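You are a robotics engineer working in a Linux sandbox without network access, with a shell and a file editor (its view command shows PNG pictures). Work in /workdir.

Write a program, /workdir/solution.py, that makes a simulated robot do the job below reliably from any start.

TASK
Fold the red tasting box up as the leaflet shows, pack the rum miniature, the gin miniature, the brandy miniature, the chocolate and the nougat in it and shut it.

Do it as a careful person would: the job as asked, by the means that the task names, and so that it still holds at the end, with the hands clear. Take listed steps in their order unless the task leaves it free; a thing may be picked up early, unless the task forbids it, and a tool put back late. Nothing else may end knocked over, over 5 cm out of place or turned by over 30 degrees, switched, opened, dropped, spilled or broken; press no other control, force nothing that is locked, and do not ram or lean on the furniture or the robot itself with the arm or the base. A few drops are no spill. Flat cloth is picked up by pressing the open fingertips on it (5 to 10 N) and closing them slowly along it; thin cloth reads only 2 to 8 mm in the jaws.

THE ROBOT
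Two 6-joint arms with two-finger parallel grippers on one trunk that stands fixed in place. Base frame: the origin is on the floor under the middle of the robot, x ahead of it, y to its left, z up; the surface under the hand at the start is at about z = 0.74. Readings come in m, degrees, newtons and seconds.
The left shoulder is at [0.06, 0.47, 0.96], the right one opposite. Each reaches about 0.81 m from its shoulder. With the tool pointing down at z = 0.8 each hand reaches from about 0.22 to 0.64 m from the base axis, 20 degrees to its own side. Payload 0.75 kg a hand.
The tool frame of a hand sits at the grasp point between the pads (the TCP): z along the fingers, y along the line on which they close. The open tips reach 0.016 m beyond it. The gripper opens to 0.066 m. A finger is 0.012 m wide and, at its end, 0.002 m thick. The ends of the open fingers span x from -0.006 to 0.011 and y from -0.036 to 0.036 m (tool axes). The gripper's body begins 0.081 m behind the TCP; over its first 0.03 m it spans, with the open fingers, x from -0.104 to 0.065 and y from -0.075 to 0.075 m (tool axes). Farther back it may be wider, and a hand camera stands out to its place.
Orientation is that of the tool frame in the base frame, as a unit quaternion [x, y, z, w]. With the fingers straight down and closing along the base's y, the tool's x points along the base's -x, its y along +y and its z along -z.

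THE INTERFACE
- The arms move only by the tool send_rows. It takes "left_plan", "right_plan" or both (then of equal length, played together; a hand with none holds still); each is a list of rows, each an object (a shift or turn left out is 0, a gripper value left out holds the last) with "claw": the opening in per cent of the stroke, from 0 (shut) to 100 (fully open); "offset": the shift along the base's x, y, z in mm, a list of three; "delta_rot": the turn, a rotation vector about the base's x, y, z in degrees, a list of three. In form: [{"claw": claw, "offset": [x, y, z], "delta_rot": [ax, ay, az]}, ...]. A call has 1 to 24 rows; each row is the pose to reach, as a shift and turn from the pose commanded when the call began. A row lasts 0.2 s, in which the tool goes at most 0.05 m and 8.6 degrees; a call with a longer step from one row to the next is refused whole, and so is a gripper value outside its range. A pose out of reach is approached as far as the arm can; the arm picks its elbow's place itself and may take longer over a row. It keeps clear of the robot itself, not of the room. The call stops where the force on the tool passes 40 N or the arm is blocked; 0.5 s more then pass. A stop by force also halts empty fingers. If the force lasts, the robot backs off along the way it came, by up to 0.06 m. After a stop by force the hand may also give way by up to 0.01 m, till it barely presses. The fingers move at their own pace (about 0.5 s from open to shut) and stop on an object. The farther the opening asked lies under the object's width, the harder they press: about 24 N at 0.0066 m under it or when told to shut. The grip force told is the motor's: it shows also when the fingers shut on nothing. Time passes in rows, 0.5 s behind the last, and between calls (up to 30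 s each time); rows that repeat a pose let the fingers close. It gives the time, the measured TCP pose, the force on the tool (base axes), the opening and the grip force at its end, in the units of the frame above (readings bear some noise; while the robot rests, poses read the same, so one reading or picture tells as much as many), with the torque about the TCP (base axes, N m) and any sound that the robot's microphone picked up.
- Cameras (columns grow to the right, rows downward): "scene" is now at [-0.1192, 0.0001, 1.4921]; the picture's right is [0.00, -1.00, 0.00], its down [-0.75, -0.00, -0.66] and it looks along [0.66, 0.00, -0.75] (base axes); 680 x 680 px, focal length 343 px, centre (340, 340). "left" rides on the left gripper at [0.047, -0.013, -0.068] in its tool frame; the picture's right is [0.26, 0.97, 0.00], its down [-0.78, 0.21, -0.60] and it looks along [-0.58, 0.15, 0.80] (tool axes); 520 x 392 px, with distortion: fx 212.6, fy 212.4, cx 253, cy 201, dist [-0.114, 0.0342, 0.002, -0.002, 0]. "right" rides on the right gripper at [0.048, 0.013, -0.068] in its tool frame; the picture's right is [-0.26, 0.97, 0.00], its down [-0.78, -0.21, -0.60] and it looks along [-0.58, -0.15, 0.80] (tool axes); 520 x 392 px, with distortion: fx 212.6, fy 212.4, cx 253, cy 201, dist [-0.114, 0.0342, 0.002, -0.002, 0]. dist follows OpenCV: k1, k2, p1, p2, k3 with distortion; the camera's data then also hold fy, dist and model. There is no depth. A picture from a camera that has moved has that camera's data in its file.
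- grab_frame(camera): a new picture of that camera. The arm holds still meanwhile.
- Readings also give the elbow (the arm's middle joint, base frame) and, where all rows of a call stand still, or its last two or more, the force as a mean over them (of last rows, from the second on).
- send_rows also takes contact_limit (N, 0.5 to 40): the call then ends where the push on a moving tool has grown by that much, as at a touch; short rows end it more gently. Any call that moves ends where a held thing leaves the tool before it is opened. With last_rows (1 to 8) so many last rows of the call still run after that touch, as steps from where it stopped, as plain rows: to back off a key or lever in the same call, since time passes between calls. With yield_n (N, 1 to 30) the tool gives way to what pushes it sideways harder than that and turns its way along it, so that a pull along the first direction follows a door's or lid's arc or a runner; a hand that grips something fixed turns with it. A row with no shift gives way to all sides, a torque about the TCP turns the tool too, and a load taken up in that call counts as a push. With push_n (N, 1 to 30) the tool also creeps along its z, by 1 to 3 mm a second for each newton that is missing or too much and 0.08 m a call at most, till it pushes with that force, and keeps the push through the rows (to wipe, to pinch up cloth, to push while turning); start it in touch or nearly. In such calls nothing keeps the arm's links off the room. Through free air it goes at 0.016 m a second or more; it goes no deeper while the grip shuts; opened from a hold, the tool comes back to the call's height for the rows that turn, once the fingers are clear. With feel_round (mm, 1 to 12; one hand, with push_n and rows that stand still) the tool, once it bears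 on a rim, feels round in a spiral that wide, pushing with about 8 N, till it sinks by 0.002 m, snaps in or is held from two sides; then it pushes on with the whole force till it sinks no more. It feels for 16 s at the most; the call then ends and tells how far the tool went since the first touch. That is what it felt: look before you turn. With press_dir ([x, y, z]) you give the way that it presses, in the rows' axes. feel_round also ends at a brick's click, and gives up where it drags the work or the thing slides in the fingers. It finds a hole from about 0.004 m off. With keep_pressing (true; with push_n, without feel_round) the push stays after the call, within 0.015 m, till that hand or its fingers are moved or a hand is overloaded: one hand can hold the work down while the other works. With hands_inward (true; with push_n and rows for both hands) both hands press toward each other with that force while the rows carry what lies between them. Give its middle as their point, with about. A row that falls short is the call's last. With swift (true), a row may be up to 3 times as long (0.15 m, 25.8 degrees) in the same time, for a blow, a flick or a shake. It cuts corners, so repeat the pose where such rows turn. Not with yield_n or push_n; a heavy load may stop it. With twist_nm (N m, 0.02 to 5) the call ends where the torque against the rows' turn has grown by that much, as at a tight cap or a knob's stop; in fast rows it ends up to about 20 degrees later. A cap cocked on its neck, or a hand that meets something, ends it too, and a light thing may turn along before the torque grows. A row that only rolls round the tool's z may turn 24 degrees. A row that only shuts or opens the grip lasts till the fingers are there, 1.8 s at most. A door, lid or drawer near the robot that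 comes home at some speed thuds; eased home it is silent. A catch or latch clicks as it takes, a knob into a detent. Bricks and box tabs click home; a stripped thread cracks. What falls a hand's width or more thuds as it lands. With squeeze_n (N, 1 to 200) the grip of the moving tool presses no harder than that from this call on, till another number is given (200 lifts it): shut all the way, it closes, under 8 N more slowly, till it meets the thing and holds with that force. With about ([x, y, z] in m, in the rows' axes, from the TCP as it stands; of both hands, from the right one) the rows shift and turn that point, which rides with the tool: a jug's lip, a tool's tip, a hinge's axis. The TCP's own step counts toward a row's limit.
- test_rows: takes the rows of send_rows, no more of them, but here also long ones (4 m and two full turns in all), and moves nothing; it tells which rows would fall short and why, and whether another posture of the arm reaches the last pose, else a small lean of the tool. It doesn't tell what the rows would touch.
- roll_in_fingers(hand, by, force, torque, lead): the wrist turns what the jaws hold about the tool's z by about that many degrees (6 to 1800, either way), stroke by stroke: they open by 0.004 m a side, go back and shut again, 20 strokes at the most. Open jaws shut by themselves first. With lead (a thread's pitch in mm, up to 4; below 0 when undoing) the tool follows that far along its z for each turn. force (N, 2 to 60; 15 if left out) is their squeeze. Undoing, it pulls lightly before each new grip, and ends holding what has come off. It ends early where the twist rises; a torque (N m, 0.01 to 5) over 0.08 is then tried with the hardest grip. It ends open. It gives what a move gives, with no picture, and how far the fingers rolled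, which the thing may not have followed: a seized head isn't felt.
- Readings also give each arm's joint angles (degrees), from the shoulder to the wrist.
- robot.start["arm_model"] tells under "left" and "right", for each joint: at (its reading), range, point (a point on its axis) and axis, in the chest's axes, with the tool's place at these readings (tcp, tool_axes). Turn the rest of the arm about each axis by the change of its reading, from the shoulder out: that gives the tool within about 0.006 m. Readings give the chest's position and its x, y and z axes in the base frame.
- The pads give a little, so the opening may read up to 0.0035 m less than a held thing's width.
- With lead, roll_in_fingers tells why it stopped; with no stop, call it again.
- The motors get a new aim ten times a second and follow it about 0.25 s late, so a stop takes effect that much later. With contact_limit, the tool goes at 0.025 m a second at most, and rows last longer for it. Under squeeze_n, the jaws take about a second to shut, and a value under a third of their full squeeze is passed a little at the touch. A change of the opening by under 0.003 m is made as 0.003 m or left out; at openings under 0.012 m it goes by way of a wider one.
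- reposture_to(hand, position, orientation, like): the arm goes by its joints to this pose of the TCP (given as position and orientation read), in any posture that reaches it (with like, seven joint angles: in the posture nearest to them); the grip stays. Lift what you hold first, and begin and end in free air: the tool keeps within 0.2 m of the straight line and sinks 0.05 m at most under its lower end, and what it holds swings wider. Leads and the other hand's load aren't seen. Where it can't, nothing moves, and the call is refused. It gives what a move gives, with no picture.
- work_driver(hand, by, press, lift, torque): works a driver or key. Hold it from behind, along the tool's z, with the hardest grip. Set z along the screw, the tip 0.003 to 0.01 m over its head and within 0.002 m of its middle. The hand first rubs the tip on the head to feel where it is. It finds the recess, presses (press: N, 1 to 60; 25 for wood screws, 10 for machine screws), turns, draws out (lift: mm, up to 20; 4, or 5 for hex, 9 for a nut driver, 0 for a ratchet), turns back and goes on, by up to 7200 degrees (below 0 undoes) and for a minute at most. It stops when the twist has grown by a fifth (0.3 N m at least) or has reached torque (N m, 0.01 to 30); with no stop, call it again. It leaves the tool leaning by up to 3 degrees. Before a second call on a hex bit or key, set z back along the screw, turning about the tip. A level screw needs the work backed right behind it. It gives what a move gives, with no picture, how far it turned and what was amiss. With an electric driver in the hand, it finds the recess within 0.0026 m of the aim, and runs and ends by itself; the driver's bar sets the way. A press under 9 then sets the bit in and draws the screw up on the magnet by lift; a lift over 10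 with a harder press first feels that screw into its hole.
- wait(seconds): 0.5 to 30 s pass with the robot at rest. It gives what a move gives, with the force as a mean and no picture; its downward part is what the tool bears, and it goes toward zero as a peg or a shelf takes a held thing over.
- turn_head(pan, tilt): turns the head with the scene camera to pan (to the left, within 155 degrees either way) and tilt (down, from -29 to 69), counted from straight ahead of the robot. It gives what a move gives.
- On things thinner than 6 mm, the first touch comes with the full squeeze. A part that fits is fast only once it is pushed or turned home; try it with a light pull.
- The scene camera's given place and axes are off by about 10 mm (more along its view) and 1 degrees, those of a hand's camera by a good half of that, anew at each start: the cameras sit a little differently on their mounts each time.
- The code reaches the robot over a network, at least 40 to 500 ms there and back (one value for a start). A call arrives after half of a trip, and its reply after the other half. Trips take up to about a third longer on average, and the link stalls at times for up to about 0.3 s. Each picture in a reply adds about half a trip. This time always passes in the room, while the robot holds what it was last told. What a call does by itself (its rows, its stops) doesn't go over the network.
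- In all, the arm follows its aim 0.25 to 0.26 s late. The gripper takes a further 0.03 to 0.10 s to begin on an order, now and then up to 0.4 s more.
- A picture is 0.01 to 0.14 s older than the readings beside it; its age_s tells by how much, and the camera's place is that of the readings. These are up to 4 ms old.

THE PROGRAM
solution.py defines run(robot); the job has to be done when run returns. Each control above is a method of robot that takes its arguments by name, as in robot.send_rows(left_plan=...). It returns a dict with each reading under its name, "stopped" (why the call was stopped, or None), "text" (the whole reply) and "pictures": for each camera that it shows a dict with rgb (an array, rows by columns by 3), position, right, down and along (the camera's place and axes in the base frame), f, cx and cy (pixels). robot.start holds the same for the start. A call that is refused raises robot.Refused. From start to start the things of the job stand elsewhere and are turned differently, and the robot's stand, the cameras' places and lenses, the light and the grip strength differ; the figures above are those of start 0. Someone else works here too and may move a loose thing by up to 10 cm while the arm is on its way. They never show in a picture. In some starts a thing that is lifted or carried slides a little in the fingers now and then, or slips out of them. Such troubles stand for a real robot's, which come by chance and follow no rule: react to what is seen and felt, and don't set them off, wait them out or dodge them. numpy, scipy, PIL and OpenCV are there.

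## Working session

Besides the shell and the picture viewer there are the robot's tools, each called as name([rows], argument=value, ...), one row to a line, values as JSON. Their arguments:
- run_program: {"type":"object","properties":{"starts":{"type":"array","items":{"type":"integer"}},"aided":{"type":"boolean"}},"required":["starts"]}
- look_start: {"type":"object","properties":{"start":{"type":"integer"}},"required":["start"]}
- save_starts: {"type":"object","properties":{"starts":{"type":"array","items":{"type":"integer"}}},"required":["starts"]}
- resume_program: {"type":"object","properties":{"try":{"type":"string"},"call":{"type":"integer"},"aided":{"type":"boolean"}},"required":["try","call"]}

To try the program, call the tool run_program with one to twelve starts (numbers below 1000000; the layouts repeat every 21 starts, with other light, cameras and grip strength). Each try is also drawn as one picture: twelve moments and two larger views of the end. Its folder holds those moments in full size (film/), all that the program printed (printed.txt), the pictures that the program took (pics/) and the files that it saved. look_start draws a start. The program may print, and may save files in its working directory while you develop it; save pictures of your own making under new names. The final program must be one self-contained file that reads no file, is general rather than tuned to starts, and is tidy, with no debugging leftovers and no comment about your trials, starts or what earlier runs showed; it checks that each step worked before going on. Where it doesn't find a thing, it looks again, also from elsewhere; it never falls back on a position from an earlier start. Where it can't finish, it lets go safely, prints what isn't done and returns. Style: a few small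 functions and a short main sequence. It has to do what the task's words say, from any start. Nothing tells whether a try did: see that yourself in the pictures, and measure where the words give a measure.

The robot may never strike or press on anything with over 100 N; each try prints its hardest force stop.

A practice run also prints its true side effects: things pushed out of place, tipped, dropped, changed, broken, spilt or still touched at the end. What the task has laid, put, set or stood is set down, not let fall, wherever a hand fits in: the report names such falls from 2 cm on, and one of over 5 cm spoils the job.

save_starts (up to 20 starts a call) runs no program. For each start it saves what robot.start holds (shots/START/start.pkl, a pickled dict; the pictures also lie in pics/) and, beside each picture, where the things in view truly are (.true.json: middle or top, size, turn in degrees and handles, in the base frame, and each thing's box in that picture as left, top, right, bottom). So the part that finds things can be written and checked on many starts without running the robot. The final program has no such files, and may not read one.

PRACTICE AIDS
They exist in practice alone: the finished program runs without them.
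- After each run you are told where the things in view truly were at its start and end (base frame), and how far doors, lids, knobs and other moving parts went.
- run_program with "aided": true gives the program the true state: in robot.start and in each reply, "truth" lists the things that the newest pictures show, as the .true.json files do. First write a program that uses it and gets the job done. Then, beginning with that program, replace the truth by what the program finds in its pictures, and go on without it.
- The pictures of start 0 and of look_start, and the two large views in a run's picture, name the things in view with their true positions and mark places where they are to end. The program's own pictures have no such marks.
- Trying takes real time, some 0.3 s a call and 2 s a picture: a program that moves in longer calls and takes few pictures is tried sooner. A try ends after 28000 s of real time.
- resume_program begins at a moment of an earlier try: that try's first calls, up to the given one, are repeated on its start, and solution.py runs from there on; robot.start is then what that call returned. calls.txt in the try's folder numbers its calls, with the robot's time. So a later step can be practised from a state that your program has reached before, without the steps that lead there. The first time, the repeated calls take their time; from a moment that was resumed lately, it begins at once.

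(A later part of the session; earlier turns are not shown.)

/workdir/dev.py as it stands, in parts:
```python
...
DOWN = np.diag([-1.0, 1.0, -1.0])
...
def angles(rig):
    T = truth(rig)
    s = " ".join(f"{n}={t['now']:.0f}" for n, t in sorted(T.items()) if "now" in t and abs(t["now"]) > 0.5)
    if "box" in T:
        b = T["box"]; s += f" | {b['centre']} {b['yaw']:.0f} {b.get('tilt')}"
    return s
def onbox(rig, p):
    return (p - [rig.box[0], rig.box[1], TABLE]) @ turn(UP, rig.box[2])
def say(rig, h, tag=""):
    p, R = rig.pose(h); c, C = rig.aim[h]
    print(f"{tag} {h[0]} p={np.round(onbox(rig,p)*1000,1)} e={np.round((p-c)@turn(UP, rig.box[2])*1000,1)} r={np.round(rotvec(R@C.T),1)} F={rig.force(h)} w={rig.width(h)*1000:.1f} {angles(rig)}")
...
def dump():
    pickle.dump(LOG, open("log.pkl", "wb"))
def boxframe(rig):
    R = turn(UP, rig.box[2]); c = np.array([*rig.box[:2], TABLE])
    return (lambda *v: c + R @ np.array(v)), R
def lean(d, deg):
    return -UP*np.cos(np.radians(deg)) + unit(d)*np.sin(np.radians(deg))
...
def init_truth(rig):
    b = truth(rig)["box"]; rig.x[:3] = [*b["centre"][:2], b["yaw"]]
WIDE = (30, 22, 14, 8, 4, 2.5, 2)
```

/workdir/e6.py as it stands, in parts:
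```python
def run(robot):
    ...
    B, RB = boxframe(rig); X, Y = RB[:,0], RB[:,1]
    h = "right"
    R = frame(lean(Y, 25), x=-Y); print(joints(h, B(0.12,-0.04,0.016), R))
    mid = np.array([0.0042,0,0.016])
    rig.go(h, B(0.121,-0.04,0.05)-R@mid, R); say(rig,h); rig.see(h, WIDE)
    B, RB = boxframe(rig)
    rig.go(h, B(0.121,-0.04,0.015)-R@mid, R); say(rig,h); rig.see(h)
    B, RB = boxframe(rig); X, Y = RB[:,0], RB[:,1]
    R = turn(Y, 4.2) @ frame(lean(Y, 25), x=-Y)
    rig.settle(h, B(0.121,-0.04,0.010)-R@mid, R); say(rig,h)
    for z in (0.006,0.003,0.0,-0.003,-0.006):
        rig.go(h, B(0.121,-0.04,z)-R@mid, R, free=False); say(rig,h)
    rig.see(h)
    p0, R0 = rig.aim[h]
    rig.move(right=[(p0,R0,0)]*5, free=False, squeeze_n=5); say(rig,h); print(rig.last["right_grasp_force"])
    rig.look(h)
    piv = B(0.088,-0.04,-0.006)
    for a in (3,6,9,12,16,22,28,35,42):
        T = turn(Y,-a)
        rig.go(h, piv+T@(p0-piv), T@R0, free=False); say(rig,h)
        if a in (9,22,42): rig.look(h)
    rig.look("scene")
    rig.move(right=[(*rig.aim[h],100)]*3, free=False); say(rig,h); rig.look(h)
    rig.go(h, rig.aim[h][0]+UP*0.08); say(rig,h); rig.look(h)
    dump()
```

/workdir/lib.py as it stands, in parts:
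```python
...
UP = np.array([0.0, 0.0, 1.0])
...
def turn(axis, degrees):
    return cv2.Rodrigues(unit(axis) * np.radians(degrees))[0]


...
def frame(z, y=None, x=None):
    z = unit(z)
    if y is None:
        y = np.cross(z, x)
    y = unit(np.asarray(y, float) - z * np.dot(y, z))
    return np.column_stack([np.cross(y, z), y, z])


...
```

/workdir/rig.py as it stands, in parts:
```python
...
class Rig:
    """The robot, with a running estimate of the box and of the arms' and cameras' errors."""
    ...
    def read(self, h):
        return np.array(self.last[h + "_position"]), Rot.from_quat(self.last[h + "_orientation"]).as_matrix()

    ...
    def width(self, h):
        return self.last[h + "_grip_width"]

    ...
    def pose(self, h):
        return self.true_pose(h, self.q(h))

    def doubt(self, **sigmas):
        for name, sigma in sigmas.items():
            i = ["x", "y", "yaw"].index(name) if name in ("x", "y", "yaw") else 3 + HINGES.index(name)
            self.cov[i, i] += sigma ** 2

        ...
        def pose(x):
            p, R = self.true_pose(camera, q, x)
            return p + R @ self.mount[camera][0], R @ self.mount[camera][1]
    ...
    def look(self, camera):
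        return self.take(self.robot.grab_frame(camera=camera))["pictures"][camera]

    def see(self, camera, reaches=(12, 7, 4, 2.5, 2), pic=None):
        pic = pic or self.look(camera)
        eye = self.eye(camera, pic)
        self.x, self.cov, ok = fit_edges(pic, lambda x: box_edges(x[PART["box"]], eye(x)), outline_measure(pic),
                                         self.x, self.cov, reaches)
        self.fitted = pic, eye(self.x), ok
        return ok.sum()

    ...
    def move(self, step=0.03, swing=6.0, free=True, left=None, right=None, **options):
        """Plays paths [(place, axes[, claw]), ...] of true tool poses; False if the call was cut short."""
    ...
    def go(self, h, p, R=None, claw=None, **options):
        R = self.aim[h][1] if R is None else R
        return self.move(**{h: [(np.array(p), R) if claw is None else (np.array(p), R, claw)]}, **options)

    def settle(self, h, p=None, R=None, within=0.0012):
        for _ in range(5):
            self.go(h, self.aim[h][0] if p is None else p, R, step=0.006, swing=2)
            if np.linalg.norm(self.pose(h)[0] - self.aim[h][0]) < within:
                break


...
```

run_program(starts=[19], aided=true)

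```text
start 19: the program ran to its end; ended at 35 s after 32 calls; force stops 0; side effects: none; picture: runs/012_start19/film.png
truly, at the start (base frame, m): red tasting box middle [0.399, -0.024, 0.741], turned -4.0 degrees; rum miniature middle [0.287, -0.279, 0.75], turned 180.0 degrees; red tasting box inside top [0.399, -0.022, 0.743], turned -4.0 degrees; gin miniature middle [0.404, -0.297, 0.75], turned -104.0 degrees; brandy miniature middle [0.397, -0.482, 0.75], turned -76.0 degrees; chocolate middle [0.364, 0.359, 0.749], turned -86.0 degrees; nougat middle [0.636, 0.298, 0.749], turned -16.0 degrees; red tasting box inner wall middle [0.386, -0.178, 0.741], turned to 0.0 degrees (shut 90.0, open 0.0); red tasting box wall top middle [0.389, -0.152, 0.741], turned to -0.0 degrees (shut 90.0, open 0.0); red tasting box front wall middle [0.391, -0.124, 0.741], turned to -0.0 degrees (shut 90.0, open 0.0); red tasting box left front ear middle [0.265, -0.116, 0.741], turned to -0.0 degrees (shut 90.0, open 0.0); red tasting box right front ear middle [0.516, -0.136, 0.741], turned to -0.0 degrees (shut 90.0, open 0.0); red tasting box left back ear middle [0.281, 0.086, 0.741], turned to 0.0 degrees (shut 90.0, open 0.0); red tasting box left lid wing middle [0.299, 0.184, 0.741], turned to 0.0 degrees (shut 90.0, open 0.0); red tasting box back wall middle [0.406, 0.077, 0.741], turned to -0.0 degrees (shut 90.0, open 0.0); red tasting box lid middle [0.414, 0.172, 0.741], turned to 0.0 degrees (shut 90.0, open 0.0)
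truly, at the end (base frame, m): red tasting box middle [0.376, -0.016, 0.742], turned -8.0 degrees; rum miniature middle [0.287, -0.279, 0.75], turned 180.0 degrees; red tasting box inside top [0.376, -0.014, 0.743], turned -8.0 degrees; gin miniature middle [0.404, -0.297, 0.75], turned -104.0 degrees; brandy miniature middle [0.397, -0.482, 0.75], turned -76.0 degrees; chocolate middle [0.364, 0.359, 0.749], turned -86.0 degrees; nougat middle [0.636, 0.298, 0.749], turned -16.0 degrees; red tasting box right side middle [0.5, -0.033, 0.742], turned to 0.0 degrees (shut 90.0, open 0.0); red tasting box right front ear middle [0.486, -0.134, 0.742], turned to 0.0 degrees (shut 90.0, open 0.0); red tasting box right back ear middle [0.514, 0.066, 0.742], turned to 0.0 degrees (shut 90.0, open 0.0); red tasting box front wall middle [0.362, -0.116, 0.742], turned to 0.0 degrees (shut 90.0, open 0.0); red tasting box wall top middle [0.358, -0.143, 0.742], turned to 0.0 degrees (shut 90.0, open 0.0); red tasting box inner wall middle [0.354, -0.169, 0.742], turned to 0.0 degrees (shut 90.0, open 0.0); red tasting box back wall middle [0.389, 0.084, 0.742], turned to 0.0 degrees (shut 90.0, open 0.0); red tasting box right lid wing middle [0.517, 0.166, 0.742], turned to 0.0 degrees (shut 90.0, open 0.0); red tasting box left side middle [0.251, 0.001, 0.742], turned to 0.0 degrees (shut 90.0, open 0.0)
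truly, parts that move: red tasting box inner wall turns from 90 (shut) to 0 (open) degrees: 0 at the start, 0 to 0 on the way, 0 at the end; red tasting box wall top turns from 90 (shut) to 0 (open) degrees: -0 at the start, -0 to -0 on the way, 0 at the end; red tasting box front wall turns from 90 (shut) to 0 (open) degrees: -0 at the start, -0 to -0 on the way, 0 at the end; red tasting box left front ear turns from 90 (shut) to 0 (open) degrees: -0 at the start, -0 to -0 on the way, -0 at the end; red tasting box right front ear turns from 90 (shut) to 0 (open) degrees: -0 at the start, -0 to -0 on the way, 0 at the end; red tasting box left back ear turns from 90 (shut) to 0 (open) degrees: 0 at the start, 0 to 0 on the way, 0 at the end; red tasting box left lid wing turns from 90 (shut) to 0 (open) degrees: 0 at the start, 0 to 0 on the way, 0 at the end; red tasting box back wall turns from 90 (shut) to 0 (open) degrees: -0 at the start, -0 to -0 on the way, 0 at the end
0.5] F=[1.  0.8 0.7] w=66.0  | [0.399, -0.024, 0.741] -4 0
see5 right n=154 box=[ 0.3974 -0.0242 -4.8406]  | true  | [0.399, -0.024, 0.741] -4 0
 r p=[122.2 -42.   26.4] e=[0.  1.  0.2] r=[ 0.1  0.  -0.1] F=[-6.8 -4.1  1.6] w=66.0  | [0.399, -0.024, 0.741] -4 0
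 r p=[121.9 -42.5  21.1] e=[-0.2  0.4 -1.2] r=[-0.   0.4  0.1] F=[-6.  -3.1  1.4] w=66.0  | [0.399, -0.024, 0.741] -4 0
 r p=[122.5 -42.1  20.8] e=[0.3 0.8 1.6] r=[0.1 0.2 0.2] F=[-3.5 -3.4  2.8] w=65.8  | [0.399, -0.024, 0.741] -4 0
 r p=[122.9 -42.1  20.7] e=[0.8 0.9 4.5] r=[0.2 0.1 0.1] F=[-9.7 -6.5  7.3] w=65.4  | [0.399, -0.024, 0.741] -4 0
 r p=[123.4 -42.2  20.7] e=[1.2 0.7 7.5] r=[0.3 0.2 0.1] F=[-9.1 -6.9  9. ] w=65.3  | [0.399, -0.024, 0.741] -4 0
 r p=[123.7 -42.2  20.6] e=[ 1.5  0.8 10.4] r=[0.6 0.3 0.1] F=[-13.1  -9.3  14.1] w=64.6  | [0.399, -0.024, 0.741] -4 0
see6 right n=145 box=[ 0.3974 -0.0242 -4.8246]  | true  | [0.399, -0.024, 0.741] -4 0
 r p=[134.9 -42.7  21. ] e=[12.7  0.2 10.7] r=[ 1.4 -1.4 -0.8] F=[5.2 1.7 5.1] w=21.5  | [0.395, -0.023, 0.742] -5 0
4.1
 r p=[125.8 -44.7  21.7] e=[ 4.6 -1.7  9.7] r=[ 0.5 -0.8  0.3] F=[ 0.5 -0.7  2.1] w=0.0  | [0.386, -0.021, 0.742] -6 0
 r p=[124.7 -44.6  21.4] e=[ 4.5 -1.6  7.7] r=[ 0.1 -0.5  0.5] F=[6.3 2.6 1.3] w=0.0  | [0.386, -0.021, 0.742] -6 0
 r p=[123.9 -44.7  21.6] e=[ 4.7 -1.8  6.2] r=[ 0.3 -0.2  0.3] F=[7.1 3.1 0.1] w=0.0  | [0.386, -0.021, 0.742] -6 0
 r p=[120.5 -44.7  21.6] e=[ 2.5 -1.8  4.6] r=[ 0.2 -0.3  0.4] F=[ 6.8  2.9 -1.2] w=0.0  | [0.384, -0.02, 0.741] -7 0
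 r p=[116.6 -44.2  21.6] e=[ 0.3 -1.3  2.6] r=[0.  0.2 0.7] F=[ 5.8  3.2 -2.3] w=0.0  | [0.383, -0.019, 0.742] -7 0
 r p=[110.5 -43.   22.1] e=[-3.  -0.1  0.3] r=[0.1 0.7 0.8] F=[ 5.1  3.6 -3.3] w=0.0  | [0.382, -0.019, 0.742] -7 0
 r p=[107.3 -42.4  24.7] e=[-3.1  0.6  0.3] r=[0.3 0.7 1.4] F=[ 4.   3.4 -3.6] w=0.0  | [0.382, -0.019, 0.742] -7 0
 r p=[ 99.6 -39.7  27. ] e=[-7.1  3.2  0.1] r=[0.6 1.7 2.2] F=[ 5.   4.2 -3. ] w=0.0  | [0.382, -0.019, 0.742] -7 0
STOP None ["right hand out of reach, approached as far as the arm can: row 2 (row 2: the arm can't take that pose from this posture; short by 0.006 m and 3.0 degrees)"]
 r p=[ 92.8 -40.9  25. ] e=[0. 0. 0.] r=[0. 0. 0.] F=[ 4.4  3.9 -3.2] w=0.0  | [0.382, -0.019, 0.742] -7 0
 r p=[ 90.  -33.6  40.2] e=[-2.8  7.3 15.1] r=[ 1.2 -1.8  1.5] F=[ 3.1  3.2 -4.2] w=65.8  | [0.376, -0.016, 0.742] -8 0
 r p=[ 92.1 -30.7 121.4] e=[-0.7 10.2 16.3] r=[ 1.5 -2.4  1.1] F=[ 0.3 -0.8 -2.4] w=65.8  | [0.376, -0.016, 0.742] -8 0
```

```bash
cd /workdir && sed -i -e 's/turn(Y, 4.2)/turn(Y, 2.7)/; s/for a in (3,6,9,12,16,22,28,35,42)/for a in (3,6,9,12,16,22,28,35)/; s/if a in (9,22,42)/if a in (9,22,35)/; s/squeeze_n=5/squeeze_n=6/' e6.py && ./mk e6.py && python3 dry.py 19
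```

```text
[ 34.8546  56.3668  61.3135  25.8454  49.0198 -65.9904]
0.0
dry ok 24 calls
```

run_program(starts=[19], aided=true)

```text
start 19: the program ran to its end; ended at 37 s after 34 calls; force stops 0; side effects: none; picture: runs/013_start19/film.png
truly, at the start (base frame, m): red tasting box middle [0.399, -0.024, 0.741], turned -4.0 degrees; rum miniature middle [0.287, -0.279, 0.75], turned 180.0 degrees; red tasting box inside top [0.399, -0.022, 0.743], turned -4.0 degrees; gin miniature middle [0.404, -0.297, 0.75], turned -104.0 degrees; brandy miniature middle [0.397, -0.482, 0.75], turned -76.0 degrees; chocolate middle [0.364, 0.359, 0.749], turned -86.0 degrees; nougat middle [0.636, 0.298, 0.749], turned -16.0 degrees; red tasting box inner wall middle [0.386, -0.178, 0.741], turned to 0.0 degrees (shut 90.0, open 0.0); red tasting box wall top middle [0.389, -0.152, 0.741], turned to -0.0 degrees (shut 90.0, open 0.0); red tasting box front wall middle [0.391, -0.124, 0.741], turned to -0.0 degrees (shut 90.0, open 0.0); red tasting box left front ear middle [0.265, -0.116, 0.741], turned to -0.0 degrees (shut 90.0, open 0.0); red tasting box right front ear middle [0.516, -0.136, 0.741], turned to -0.0 degrees (shut 90.0, open 0.0); red tasting box left back ear middle [0.281, 0.086, 0.741], turned to 0.0 degrees (shut 90.0, open 0.0); red tasting box left lid wing middle [0.299, 0.184, 0.741], turned to 0.0 degrees (shut 90.0, open 0.0); red tasting box back wall middle [0.406, 0.077, 0.741], turned to -0.0 degrees (shut 90.0, open 0.0); red tasting box lid middle [0.414, 0.172, 0.741], turned to 0.0 degrees (shut 90.0, open 0.0)
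truly, at the end (base frame, m): red tasting box middle [0.395, -0.021, 0.742], turned -5.0 degrees; rum miniature middle [0.287, -0.279, 0.75], turned 180.0 degrees; red tasting box inside top [0.395, -0.02, 0.743], turned -5.0 degrees; gin miniature middle [0.404, -0.297, 0.75], turned -104.0 degrees; brandy miniature middle [0.397, -0.482, 0.75], turned -76.0 degrees; chocolate middle [0.364, 0.359, 0.749], turned -86.0 degrees; nougat middle [0.636, 0.298, 0.749], turned -16.0 degrees; red tasting box right side middle [0.52, -0.033, 0.742], turned to 0.0 degrees (shut 90.0, open 0.0); red tasting box right front ear middle [0.51, -0.135, 0.742], turned to 0.0 degrees (shut 90.0, open 0.0); red tasting box front wall middle [0.386, -0.122, 0.742], turned to 0.0 degrees (shut 90.0, open 0.0); red tasting box wall top middle [0.383, -0.149, 0.742], turned to -0.0 degrees (shut 90.0, open 0.0); red tasting box right back ear middle [0.529, 0.067, 0.742], turned to 0.0 degrees (shut 90.0, open 0.0); red tasting box inner wall middle [0.381, -0.176, 0.742], turned to 0.0 degrees (shut 90.0, open 0.0); red tasting box back wall middle [0.404, 0.079, 0.742], turned to -0.0 degrees (shut 90.0, open 0.0); red tasting box left side middle [0.27, -0.01, 0.742], turned to 0.0 degrees (shut 90.0, open 0.0); red tasting box right lid wing middle [0.528, 0.166, 0.742], turned to 0.0 degrees (shut 90.0, open 0.0)
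truly, parts that move: red tasting box inner wall turns from 90 (shut) to 0 (open) degrees: 0 at the start, 0 to 0 on the way, 0 at the end; red tasting box wall top turns from 90 (shut) to 0 (open) degrees: -0 at the start, -0 to -0 on the way, -0 at the end; red tasting box front wall turns from 90 (shut) to 0 (open) degrees: -0 at the start, -0 to -0 on the way, 0 at the end; red tasting box left front ear turns from 90 (shut) to 0 (open) degrees: -0 at the start, -0 to -0 on the way, 0 at the end; red tasting box right front ear turns from 90 (shut) to 0 (open) degrees: -0 at the start, -0 to -0 on the way, 0 at the end; red tasting box left back ear turns from 90 (shut) to 0 (open) degrees: 0 at the start, 0 to 0 on the way, 0 at the end; red tasting box left lid wing turns from 90 (shut) to 0 (open) degrees: 0 at the start, 0 to 0 on the way, 0 at the end; red tasting box back wall turns from 90 (shut) to 0 (open) degrees: -0 at the start, -0 to -0 on the way, -0 at the end
.0338  62.0009  25.7465  48.3131 -65.128 ]
 r p=[117.8 -46.1  59.7] e=[-3.2 -3.1 -6.6] r=[0.  1.8 0.3] F=[-5.5 -4.4  1.3] w=66.0  | [0.399, -0.024, 0.741] -4 0
see4 right n=152 box=[ 0.3973 -0.0242 -4.8435]  | true  | [0.399, -0.024, 0.741] -4 0
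 r p=[117.7 -44.9  29.3] e=[-3.3 -1.9 -2. ] r=[0.  1.  0.4] F=[0.9 0.9 0.7] w=66.0  | [0.399, -0.024, 0.741] -4 0
see5 right n=158 box=[ 0.3973 -0.0243 -4.8459]  | true  | [0.399, -0.024, 0.741] -4 0
 r p=[121.5 -43.9  26.3] e=[-0.2 -0.9  0.1] r=[-0.1  0.1 -0.1] F=[-2.8 -2.9 -0.7] w=66.0  | [0.399, -0.024, 0.741] -4 0
 r p=[123.1 -41.9  24. ] e=[1.3 1.1 1.8] r=[ 0.1 -0.2  0.1] F=[-5.7 -3.6  2.4] w=66.0  | [0.399, -0.024, 0.741] -4 0
 r p=[123.4 -41.6  22.1] e=[1.7 1.4 2.9] r=[ 0.2 -0.3  0. ] F=[-4.8 -3.3  3.3] w=66.0  | [0.399, -0.024, 0.741] -4 0
 r p=[123.4 -41.5  20. ] e=[1.6 1.5 3.8] r=[ 0.2 -0.3  0.1] F=[-5.9 -5.4  4.2] w=66.0  | [0.399, -0.024, 0.741] -4 0
 r p=[124.1 -40.6  19.9] e=[2.3 2.4 6.6] r=[ 0.5 -0.3  0.1] F=[-6.6 -5.8  6.5] w=66.0  | [0.399, -0.023, 0.741] -4 0
 r p=[124.5 -40.   19.9] e=[2.7 2.9 9.6] r=[ 0.6 -0.4  0.1] F=[-8.8 -6.4  9.1] w=66.0  | [0.399, -0.023, 0.742] -4 0
see6 right n=143 box=[ 0.3975 -0.0241 -4.8266]  | true  | [0.399, -0.022, 0.741] -4 0
 r p=[129.9 -38.7  20.2] e=[ 8.3  4.4 10. ] r=[ 1.6 -1.2 -0.6] F=[5.1 1.1 7.5] w=33.1  | [0.397, -0.02, 0.742] -5 0
5.3
 r p=[122.6 -40.8  21.1] e=[1.9 2.4 9.1] r=[ 0.7 -0.9  0.4] F=[4.1 2.6 1.4] w=19.9  | [0.396, -0.021, 0.741] -5 0
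 r p=[119.3 -40.1  21.3] e=[-0.4  3.   7.6] r=[ 0.4 -0.5  0.7] F=[4.6 3.2 0.5] w=0.0  | [0.4, -0.022, 0.742] -4 0
 r p=[118.3 -40.7  21. ] e=[-0.4  2.5  5.7] r=[ 0.4 -0.1  0.7] F=[ 5.2  4.5 -0.6] w=0.0  | [0.4, -0.022, 0.742] -4 0
 r p=[117.9 -41.6  21. ] e=[0.4 1.5 4.1] r=[0.7 0.4 0.1] F=[ 5.1  4.1 -1.2] w=0.0  | [0.4, -0.023, 0.742] -4 0
 r p=[115.8 -43.2  20.7] e=[ 0.  -0.   1.8] r=[0.2 0.2 0.6] F=[ 5.9  4.4 -2.9] w=0.0  | [0.4, -0.023, 0.742] -5 0
 r p=[112.2 -42.4  23.4] e=[-0.8  0.8  1.7] r=[0.4 0.2 1. ] F=[ 6.2  3.4 -2.8] w=0.0  | [0.4, -0.023, 0.742] -5 0
 r p=[107.5 -40.6  26.8] e=[-2.5  2.5  2.6] r=[0.6 0.4 1.3] F=[ 4.3  3.4 -3.2] w=0.0  | [0.4, -0.023, 0.742] -5 0
 r p=[ 97.7 -38.8  28.1] e=[-8.4  4.3  1.4] r=[0.9 1.9 2.5] F=[ 4.2  4.1 -3.3] w=0.0  | [0.4, -0.023, 0.742] -5 0
 r p=[100.  -38.   35.7] e=[-6.1  5.1  9. ] r=[1.7 1.4 2.4] F=[0.5 1.  0.7] w=65.5  | [0.395, -0.021, 0.742] -5 0
 r p=[104.6 -38.4 111.4] e=[-1.6  4.7  4.7] r=[1.  0.5 1.5] F=[-0.8  1.  -3.1] w=65.8  | [0.395, -0.021, 0.742] -5 0
```

```bash
cd /workdir && cat > e7.py <<'E'
def tips(rig, h, corner=0.0091):
    p, R = rig.pose(h)
    return [onbox(rig, p + R @ [corner, s * rig.width(h) / 2, 0.016]) * 1000 for s in (1, -1)]
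def run(robot):
    rig = Rig(robot); init_truth(rig)
    for c in ("scene", "left", "right"):
        rig.see(c, WIDE, robot.start["pictures"][c])
    rig.move(left=[(np.array([0.33,0.4,1.0]), DOWN)], right=[(np.array([0.33,-0.4,1.0]), DOWN)])
    B, RB = boxframe(rig); X, Y = RB[:,0], RB[:,1]
    h = "right"
    R = frame(lean(Y, 25), x=-Y)
    mid = np.array([0.0091,0,0.016])
    rig.go(h, B(0.119,-0.04,0.05)-R@mid, R); rig.see(h, WIDE)
    B, RB = boxframe(rig)
    rig.go(h, B(0.119,-0.04,0.015)-R@mid, R); rig.see(h)
    B, RB = boxframe(rig); X, Y = RB[:,0], RB[:,1]
    R = turn(Y, 1.2) @ frame(lean(Y, 25), x=-Y)
    rig.settle(h, B(0.119,-0.04,0.008)-R@mid, R)
    rig.go(h, B(0.119,-0.04,-0.011)-R@mid, R, free=False, step=0.003); say(rig,h); print(tips(rig,h))
    piv = B(0.086,-0.04,-0.011)
    p0, R0 = rig.aim[h]
    for a in (0.3,0.6,0.9):
        T = turn(Y,a)
        rig.go(h, piv+T@(p0-piv), T@R0, free=False); say(rig,h); print(tips(rig,h))
    p0, R0 = rig.aim[h]
    rig.move(right=[(p0,R0,0)]*5, free=False, squeeze_n=4); say(rig,h); print(rig.last["right_grasp_force"], tips(rig,h))
    rig.look(h)
    for a in (2,4,6,9,12,16,22,28,35):
        T = turn(Y,-a)
        rig.go(h, piv+T@(p0-piv), T@R0, free=False); say(rig,h); print(tips(rig,h))
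        if a in (6,22,35): rig.look(h)
        if rig.width(h) < 0.02: break
    rig.move(right=[(*rig.aim[h],100)]*3, free=False); say(rig,h); rig.look(h)
    rig.go(h, rig.aim[h][0]+UP*0.08); say(rig,h); rig.look(h)
    dump()
E
./mk e7.py && python3 dry.py 19 | tail -3
```

```text
0.0 [array([119.8983, -40.4179, -13.2676]), array([119.8983, -40.4179, -13.2676])]
[array([118.657 , -37.7353,  -0.4074]), array([118.657 , -37.7353,  -0.4074])]
dry ok 16 calls
```

run_program(starts=[19], aided=true)

```text
start 19: the program ran to its end; ended at 31 s after 24 calls; force stops 0; side effects: none; picture: runs/014_start19/film.png
truly, at the start (base frame, m): red tasting box middle [0.399, -0.024, 0.741], turned -4.0 degrees; rum miniature middle [0.287, -0.279, 0.75], turned 180.0 degrees; red tasting box inside top [0.399, -0.022, 0.743], turned -4.0 degrees; gin miniature middle [0.404, -0.297, 0.75], turned -104.0 degrees; brandy miniature middle [0.397, -0.482, 0.75], turned -76.0 degrees; chocolate middle [0.364, 0.359, 0.749], turned -86.0 degrees; nougat middle [0.636, 0.298, 0.749], turned -16.0 degrees; red tasting box inner wall middle [0.386, -0.178, 0.741], turned to 0.0 degrees (shut 90.0, open 0.0); red tasting box wall top middle [0.389, -0.152, 0.741], turned to -0.0 degrees (shut 90.0, open 0.0); red tasting box front wall middle [0.391, -0.124, 0.741], turned to -0.0 degrees (shut 90.0, open 0.0); red tasting box left front ear middle [0.265, -0.116, 0.741], turned to -0.0 degrees (shut 90.0, open 0.0); red tasting box right front ear middle [0.516, -0.136, 0.741], turned to -0.0 degrees (shut 90.0, open 0.0); red tasting box left back ear middle [0.281, 0.086, 0.741], turned to 0.0 degrees (shut 90.0, open 0.0); red tasting box left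 lid wing middle [0.299, 0.184, 0.741], turned to 0.0 degrees (shut 90.0, open 0.0); red tasting box back wall middle [0.406, 0.077, 0.741], turned to -0.0 degrees (shut 90.0, open 0.0); red tasting box lid middle [0.414, 0.172, 0.741], turned to 0.0 degrees (shut 90.0, open 0.0)
truly, at the end (base frame, m): red tasting box middle [0.4, -0.022, 0.742], turned -5.0 degrees; rum miniature middle [0.287, -0.279, 0.75], turned 180.0 degrees; red tasting box inside top [0.401, -0.02, 0.743], turned -5.0 degrees; gin miniature middle [0.404, -0.297, 0.75], turned -104.0 degrees; brandy miniature middle [0.397, -0.482, 0.75], turned -76.0 degrees; chocolate middle [0.364, 0.359, 0.749], turned -86.0 degrees; nougat middle [0.636, 0.298, 0.749], turned -16.0 degrees; red tasting box right side middle [0.526, -0.032, 0.742], turned to 0.6 degrees (shut 90.0, open 0.0); red tasting box right front ear middle [0.517, -0.134, 0.742], turned to 0.0 degrees (shut 90.0, open 0.0); red tasting box front wall middle [0.392, -0.123, 0.742], turned to 0.0 degrees (shut 90.0, open 0.0); red tasting box right back ear middle [0.533, 0.068, 0.742], turned to 0.0 degrees (shut 90.0, open 0.0); red tasting box wall top middle [0.39, -0.15, 0.742], turned to 0.0 degrees (shut 90.0, open 0.0); red tasting box inner wall middle [0.388, -0.177, 0.742], turned to 0.0 degrees (shut 90.0, open 0.0); red tasting box back wall middle [0.408, 0.078, 0.742], turned to -0.0 degrees (shut 90.0, open 0.0); red tasting box right lid wing middle [0.531, 0.167, 0.742], turned to 0.0 degrees (shut 90.0, open 0.0); red tasting box left side middle [0.275, -0.012, 0.742], turned to 0.0 degrees (shut 90.0, open 0.0)
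truly, parts that move: red tasting box inner wall turns from 90 (shut) to 0 (open) degrees: 0 at the start, 0 to 0 on the way, 0 at the end; red tasting box wall top turns from 90 (shut) to 0 (open) degrees: -0 at the start, -0 to -0 on the way, 0 at the end; red tasting box front wall turns from 90 (shut) to 0 (open) degrees: -0 at the start, -0 to -0 on the way, 0 at the end; red tasting box left front ear turns from 90 (shut) to 0 (open) degrees: -0 at the start, -0 to -0 on the way, 0 at the end; red tasting box right front ear turns from 90 (shut) to 0 (open) degrees: -0 at the start, -0 to -0 on the way, 0 at the end; red tasting box left back ear turns from 90 (shut) to 0 (open) degrees: 0 at the start, 0 to 0 on the way, 0 at the end; red tasting box left lid wing turns from 90 (shut) to 0 (open) degrees: 0 at the start, 0 to 0 on the way, 0 at the end; red tasting box back wall turns from 90 (shut) to 0 (open) degrees: -0 at the start, -0 to -0 on the way, -0 at the end
=93 box=[ 0.3978 -0.0213 -4.721 ]  | true  | [0.399, -0.024, 0.741] -4 0
see4 right n=155 box=[ 0.397  -0.0243 -4.8807]  | true  | [0.399, -0.024, 0.741] -4 0
see5 right n=160 box=[ 0.3971 -0.0244 -4.8642]  | true  | [0.399, -0.024, 0.741] -4 0
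 r p=[122.7 -35.2  20.4] e=[ 3.4  3.3 13.1] r=[ 1.1 -0.7  0.2] F=[-6.7 -7.2 12.1] w=66.0  | [0.4, -0.023, 0.741] -4 0
[array([ 89.5644, -36.4196,   2.3954]), array([155.5604, -36.1811,   1.7114])]
 r p=[123.1 -35.2  20.2] e=[ 3.6  3.3 13. ] r=[ 1.1 -0.5 -0.1] F=[-6.8 -6.7  9.9] w=66.0  | [0.4, -0.022, 0.741] -4 0
[array([ 89.7365, -36.3023,   2.4606]), array([155.7249, -36.4453,   1.2309])]
 r p=[123.3 -35.3  20. ] e=[ 3.7  3.2 13. ] r=[ 1.  -0.3 -0.5] F=[-7.5 -6.4 11.5] w=66.0  | [0.4, -0.022, 0.741] -4 0
[array([ 89.7671, -36.1434,   2.5772]), array([155.7375, -36.7276,   0.6889])]
 r p=[123.3 -35.3  19.9] e=[ 3.6  3.2 13.1] r=[ 1.  -0.6 -0.5] F=[-7.5 -5.5 10.9] w=66.0  | [0.4, -0.022, 0.741] -4 0
[array([ 89.7657, -36.1426,   2.4776]), array([155.7361, -36.7263,   0.5891])]
 r p=[123.  -34.3  20. ] e=[ 3.3  4.2 13.2] r=[ 1.  -0.3 -0.3] F=[-7.  -4.7  9.7] w=59.4  | [0.402, -0.022, 0.741] -4 0
4.6 [array([ 92.7082, -35.2912,   2.6064]), array([152.0743, -35.5969,   0.6217])]
 r p=[122.3 -34.1  21.4] e=[ 3.3  4.4 13.4] r=[ 0.9 -0.7 -0.2] F=[4.7 4.1 4.1] w=59.2 side+=3 | [0.402, -0.022, 0.741] -4 0
[array([ 92.8856, -35.185 ,   2.7698]), array([152.0829, -35.385 ,   3.2938])]
 r p=[121.3 -34.2  22.7] e=[ 2.9  4.3 13.6] r=[ 1.2 -0.7 -0. ] F=[6.4 4.1 4.2] w=59.2 side+=5 | [0.402, -0.022, 0.741] -4 0
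[array([ 92.4882, -35.249 ,   3.038 ]), array([151.6326, -35.3273,   5.6031])]
 r p=[118.  -33.4  23.1] e=[ 0.4  5.1 12.9] r=[ 0.7 -0.9  0.7] F=[4.1 2.  2.8] w=46.6 side+=1 | [0.404, -0.022, 0.741] -4 0
[array([ 96.2847, -34.9271,   2.8904]), array([142.7228, -34.4017,   6.7352])]
 r p=[114.5 -33.1  23.1] e=[-2.   5.4 11.2] r=[ 0.7 -0.8  0.9] F=[3.2 3.5 2.7] w=32.5 side+=1 | [0.407, -0.022, 0.741] -3 0
[array([100.8741, -34.5563,   2.6962]), array([133.081 , -34.0935,   7.0265])]
 r p=[111.7 -33.6  22.6] e=[-3.5  4.9  9.2] r=[ 0.9 -0.5  0.8] F=[ 3.7  4.1 -0.2] w=12.4 side+=1 | [0.412, -0.024, 0.742] -2 0
[array([108.8898, -34.8041,   3.4025]), array([121.0884, -34.6729,   5.6247])]
 r p=[118.6 -37.9  27.3] e=[ 3.4  0.6 13.8] r=[ 0.8 -1.   0.2] F=[1.1 0.7 1.4] w=65.7 side+=1 | [0.402, -0.022, 0.741] -4 0
 r p=[115.9 -38.2  94.7] e=[0.7 0.3 1.3] r=[ 0.  -0.2  0.4] F=[ 0.4 -0.6 -1.8] w=66.0 side+=1 | [0.4, -0.022, 0.742] -5 0
```

```bash
cd /workdir && python3 - <<'E'
s=open('e7.py').read()
a=s.index("    for a in (0.3,0.6,0.9):")
s=s[:a]+'''    T = turn(Y,1.0)
    rig.go(h, piv+T@(p0-piv), T@R0, free=False); say(rig,h); print(tips(rig,h))
    p0, R0 = rig.aim[h]
    rig.move(right=[(p0,R0,0)]*5, free=False, squeeze_n=7); say(rig,h); print(rig.last["right_grasp_force"], tips(rig,h))
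    for aa in ((5,10,15),(20,25),(30,35)):
        rig.move(right=[(piv+turn(Y,-a)@(p0-piv), turn(Y,-a)@R0) for a in aa], free=False); say(rig,h); print(tips(rig,h))
        if rig.width(h) < 0.02: break
    rig.look(h)
    rig.move(right=[(*rig.aim[h],100)]*3, free=False); say(rig,h); rig.look(h)
    rig.go(h, rig.aim[h][0]+UP*0.08); say(rig,h); rig.look(h)
    dump()
'''
s=s.replace("-0.011","-0.016")
open('e8.py','w').write(s)
E
./mk e8.py && python3 dry.py 19 | tail -1
```

```text
dry ok 14 calls
```

run_program(starts=[19], aided=true)

```text
start 19: the program ran to its end; ended at 28 s after 18 calls; force stops 0; side effects: none; picture: runs/015_start19/film.png
truly, at the start (base frame, m): red tasting box middle [0.399, -0.024, 0.741], turned -4.0 degrees; rum miniature middle [0.287, -0.279, 0.75], turned 180.0 degrees; red tasting box inside top [0.399, -0.022, 0.743], turned -4.0 degrees; gin miniature middle [0.404, -0.297, 0.75], turned -104.0 degrees; brandy miniature middle [0.397, -0.482, 0.75], turned -76.0 degrees; chocolate middle [0.364, 0.359, 0.749], turned -86.0 degrees; nougat middle [0.636, 0.298, 0.749], turned -16.0 degrees; red tasting box inner wall middle [0.386, -0.178, 0.741], turned to 0.0 degrees (shut 90.0, open 0.0); red tasting box wall top middle [0.389, -0.152, 0.741], turned to -0.0 degrees (shut 90.0, open 0.0); red tasting box front wall middle [0.391, -0.124, 0.741], turned to -0.0 degrees (shut 90.0, open 0.0); red tasting box left front ear middle [0.265, -0.116, 0.741], turned to -0.0 degrees (shut 90.0, open 0.0); red tasting box right front ear middle [0.516, -0.136, 0.741], turned to -0.0 degrees (shut 90.0, open 0.0); red tasting box left back ear middle [0.281, 0.086, 0.741], turned to 0.0 degrees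 (shut 90.0, open 0.0); red tasting box left lid wing middle [0.299, 0.184, 0.741], turned to 0.0 degrees (shut 90.0, open 0.0); red tasting box back wall middle [0.406, 0.077, 0.741], turned to -0.0 degrees (shut 90.0, open 0.0); red tasting box lid middle [0.414, 0.172, 0.741], turned to 0.0 degrees (shut 90.0, open 0.0)
truly, at the end (base frame, m): red tasting box middle [0.393, -0.015, 0.742], turned -6.0 degrees; rum miniature middle [0.287, -0.279, 0.75], turned 180.0 degrees; red tasting box inside top [0.393, -0.013, 0.743], turned -6.0 degrees; gin miniature middle [0.404, -0.297, 0.75], turned -104.0 degrees; brandy miniature middle [0.397, -0.482, 0.75], turned -76.0 degrees; chocolate middle [0.364, 0.359, 0.749], turned -86.0 degrees; nougat middle [0.636, 0.298, 0.749], turned -16.0 degrees; red tasting box right side middle [0.518, -0.027, 0.742], turned to 0.0 degrees (shut 90.0, open 0.0); red tasting box right front ear middle [0.508, -0.129, 0.742], turned to 0.0 degrees (shut 90.0, open 0.0); red tasting box front wall middle [0.383, -0.115, 0.742], turned to 0.0 degrees (shut 90.0, open 0.0); red tasting box wall top middle [0.381, -0.142, 0.742], turned to -0.0 degrees (shut 90.0, open 0.0); red tasting box right back ear middle [0.528, 0.072, 0.742], turned to 0.0 degrees (shut 90.0, open 0.0); red tasting box inner wall middle [0.378, -0.169, 0.742], turned to -0.0 degrees (shut 90.0, open 0.0); red tasting box back wall middle [0.403, 0.085, 0.742], turned to -0.0 degrees (shut 90.0, open 0.0); red tasting box left side middle [0.268, -0.003, 0.742], turned to 0.0 degrees (shut 90.0, open 0.0); red tasting box right lid wing middle [0.527, 0.172, 0.742], turned to 0.0 degrees (shut 90.0, open 0.0)
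truly, parts that move: red tasting box inner wall turns from 90 (shut) to 0 (open) degrees: 0 at the start, 0 to 0 on the way, -0 at the end; red tasting box wall top turns from 90 (shut) to 0 (open) degrees: -0 at the start, -0 to -0 on the way, -0 at the end; red tasting box front wall turns from 90 (shut) to 0 (open) degrees: -0 at the start, -0 to -0 on the way, 0 at the end; red tasting box left front ear turns from 90 (shut) to 0 (open) degrees: -0 at the start, -0 to -0 on the way, 0 at the end; red tasting box right front ear turns from 90 (shut) to 0 (open) degrees: -0 at the start, -0 to -0 on the way, 0 at the end; red tasting box left back ear turns from 90 (shut) to 0 (open) degrees: 0 at the start, 0 to 0 on the way, 0 at the end; red tasting box left lid wing turns from 90 (shut) to 0 (open) degrees: 0 at the start, 0 to 0 on the way, 0 at the end; red tasting box back wall turns from 90 (shut) to 0 (open) degrees: -0 at the start, -0 to -0 on the way, -0 at the end
see1 scene n=363 box=[ 0.4008 -0.0182 -4.3795]  | true  | [0.399, -0.024, 0.741] -4 0
see2 left n=240 box=[ 0.3999 -0.0194 -4.4655]  | true  | [0.399, -0.024, 0.741] -4 0
see3 right n=93 box=[ 0.3978 -0.0213 -4.721 ]  | true  | [0.399, -0.024, 0.741] -4 0
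see4 right n=155 box=[ 0.397  -0.0243 -4.8783]  | true  | [0.399, -0.024, 0.741] -4 0
see5 right n=157 box=[ 0.3971 -0.0244 -4.8631]  | true  | [0.399, -0.024, 0.741] -4 0
 r p=[123.8 -31.9  20.6] e=[ 4.4  6.6 18.2] r=[ 1.2 -0.6  0. ] F=[-7.2 -7.  15.8] w=66.0  | [0.402, -0.019, 0.741] -4 0
[array([ 90.533 , -33.0087,   2.5867]), array([156.5281, -32.9785,   1.7804])]
 r p=[124.2 -32.   20.1] e=[ 4.5  6.5 18.3] r=[ 1.6 -0.8 -0.5] F=[-7.7 -6.8 14.9] w=66.0  | [0.402, -0.019, 0.741] -4 0
[array([ 90.6726, -32.6886,   2.6313]), array([156.6456, -33.2005,   0.8136])]
 r p=[123.8 -31.5  19.9] e=[ 4.1  7.  18.1] r=[ 1.7 -0.5 -0.7] F=[-4.7 -4.1 14.8] w=61.1  | [0.404, -0.018, 0.741] -4 0
7.3 [array([ 92.6675, -32.1238,   2.5075]), array([153.7312, -32.7972,   0.5115])]
 r p=[114.2 -31.3  26.2] e=[ 0.3  7.2 16.3] r=[ 1.4 -1.   0.7] F=[3.  2.5 5. ] w=46.2  | [0.406, -0.019, 0.741] -4 0
[array([ 96.1329, -32.4215,   2.8785]), array([141.0225, -32.1199,  13.8   ])]
 r p=[106.9 -32.4  24.7] e=[-2.2  6.1 10.3] r=[ 1.  -0.6  1.2] F=[3.3 3.  1.3] w=27.9  | [0.409, -0.02, 0.741] -3 0
[array([101.3471, -33.5902,   2.2633]), array([126.9616, -33.2487,  13.3172])]
 r p=[ 93.6 -34.1  21. ] e=[-9.9  4.4  3.1] r=[1.  2.4 2.9] F=[ 2.7  3.4 -2.4] w=0.0  | [0.407, -0.019, 0.742] -3 0
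[array([102.888 , -34.8763,   5.1449]), array([102.888 , -34.8763,   5.1449])]
 r p=[101.3 -32.5  35.4] e=[-2.2  6.  17.5] r=[2.2 1.1 2.6] F=[0.1 0.  5.7] w=65.3  | [0.395, -0.015, 0.741] -5 0
 r p=[ 98.5 -32.1 102.9] e=[-5.   6.4  5. ] r=[0.8 0.5 2.4] F=[-1.4  0.7 -2.5] w=66.0  | [0.393, -0.015, 0.742] -6 0
```

```bash
cd /workdir && ls runs/014_start19/pics runs/015_start19/pics | grep png; python3 sheet.py 14 2 1.5 hand@-4:
```

```text
000_left.png
000_right.png
000_scene.png
004_right.png
006_right.png
017_right.png
021_right.png
026_right.png
028_right.png
000_left.png
000_right.png
000_scene.png
004_right.png
006_right.png
017_right.png
020_right.png
022_right.png
```

View /workdir/v/a.png

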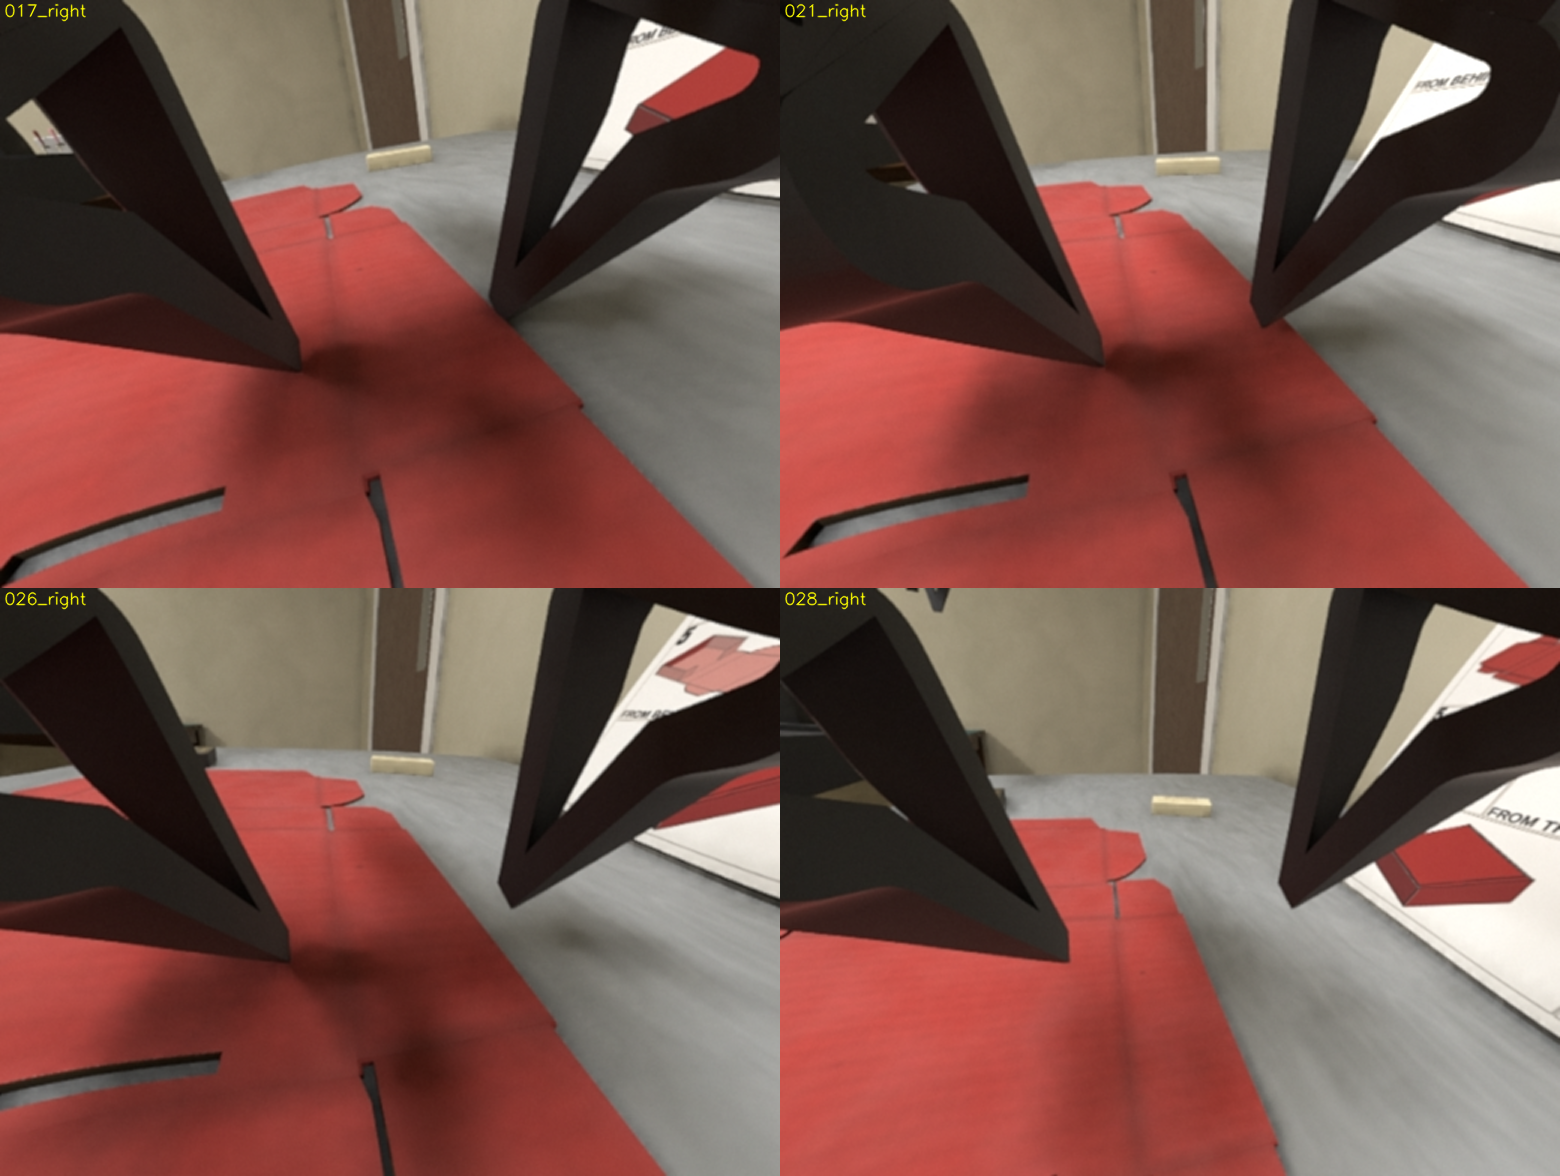

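```bash
cd /workdir && cat > e9.py <<'E'
def tips(rig, h, corner=0.0091):
    p, R = rig.pose(h)
    return np.round([onbox(rig, p + R @ [corner, s * rig.width(h) / 2, 0.016])[::2] * 1000 for s in (1, -1)],1).ravel()
def trial(rig, h, y, sq, press, ln, steps):
    print("TRIAL", y, sq, press, ln)
    B, RB = boxframe(rig); X, Y = RB[:,0], RB[:,1]
    R = frame(lean(Y, ln), x=-Y)
    mid = np.array([0.0091,0,0.016])
    rig.go(h, B(0.119,y,0.04)-R@mid, R, 100); rig.doubt(x=0.01,y=0.01,yaw=2); rig.see(h, WIDE)
    B, RB = boxframe(rig)
    rig.go(h, B(0.119,y,0.015)-R@mid, R); rig.see(h)
    B, RB = boxframe(rig); X, Y = RB[:,0], RB[:,1]
    R = turn(Y, 1.2) @ frame(lean(Y, ln), x=-Y)
    rig.settle(h, B(0.119,y,0.008)-R@mid, R)
    rig.go(h, B(0.119,y,-press)-R@mid, R, free=False, step=0.003)
    piv = B(0.086,y,-press)
    for k in range(4):
        t = tips(rig,h); print(t)
        gap = 2.05 - (t[1]-t[3])
        if gap < 0.2: break
        p0, R0 = rig.aim[h]; T = turn(Y, np.degrees(gap/66))
        rig.go(h, piv+T@(p0-piv), T@R0, free=False)
    p0, R0 = rig.aim[h]
    rig.move(right=[(p0,R0,0)]*5, free=False, squeeze_n=sq); print(rig.last["right_grasp_force"], rig.width(h), tips(rig,h))
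    for aa in steps:
        rig.move(right=[(piv+turn(Y,-a)@(p0-piv), turn(Y,-a)@R0) for a in aa], free=False); print(aa[-1], rig.last["right_grasp_force"], rig.width(h), tips(rig,h), angles(rig))
        if rig.width(h) < 0.05: break
    rig.move(right=[(*rig.aim[h],100)]*3, free=False)
    rig.go(h, rig.aim[h][0]+UP*0.05); say(rig,h)
def run(robot):
    rig = Rig(robot); init_truth(rig)
    for c in ("scene", "left", "right"):
        rig.see(c, WIDE, robot.start["pictures"][c])
    rig.move(left=[(np.array([0.33,0.4,1.0]), DOWN)], right=[(np.array([0.33,-0.4,1.0]), DOWN)])
    S = [(3,),(6,),(9,),(12,),(16,),(20,),(25,),(30,)]
    trial(rig, "right", -0.045, 2, 0.008, 25, S)
    trial(rig, "right", -0.045, 3, 0.008, 25, S)
    trial(rig, "right", -0.045, 3, 0.008, 25, S)
    dump()
E
./mk e9.py && python3 dry.py 19 | tail -1
```

```text
dry ok 40 calls
```

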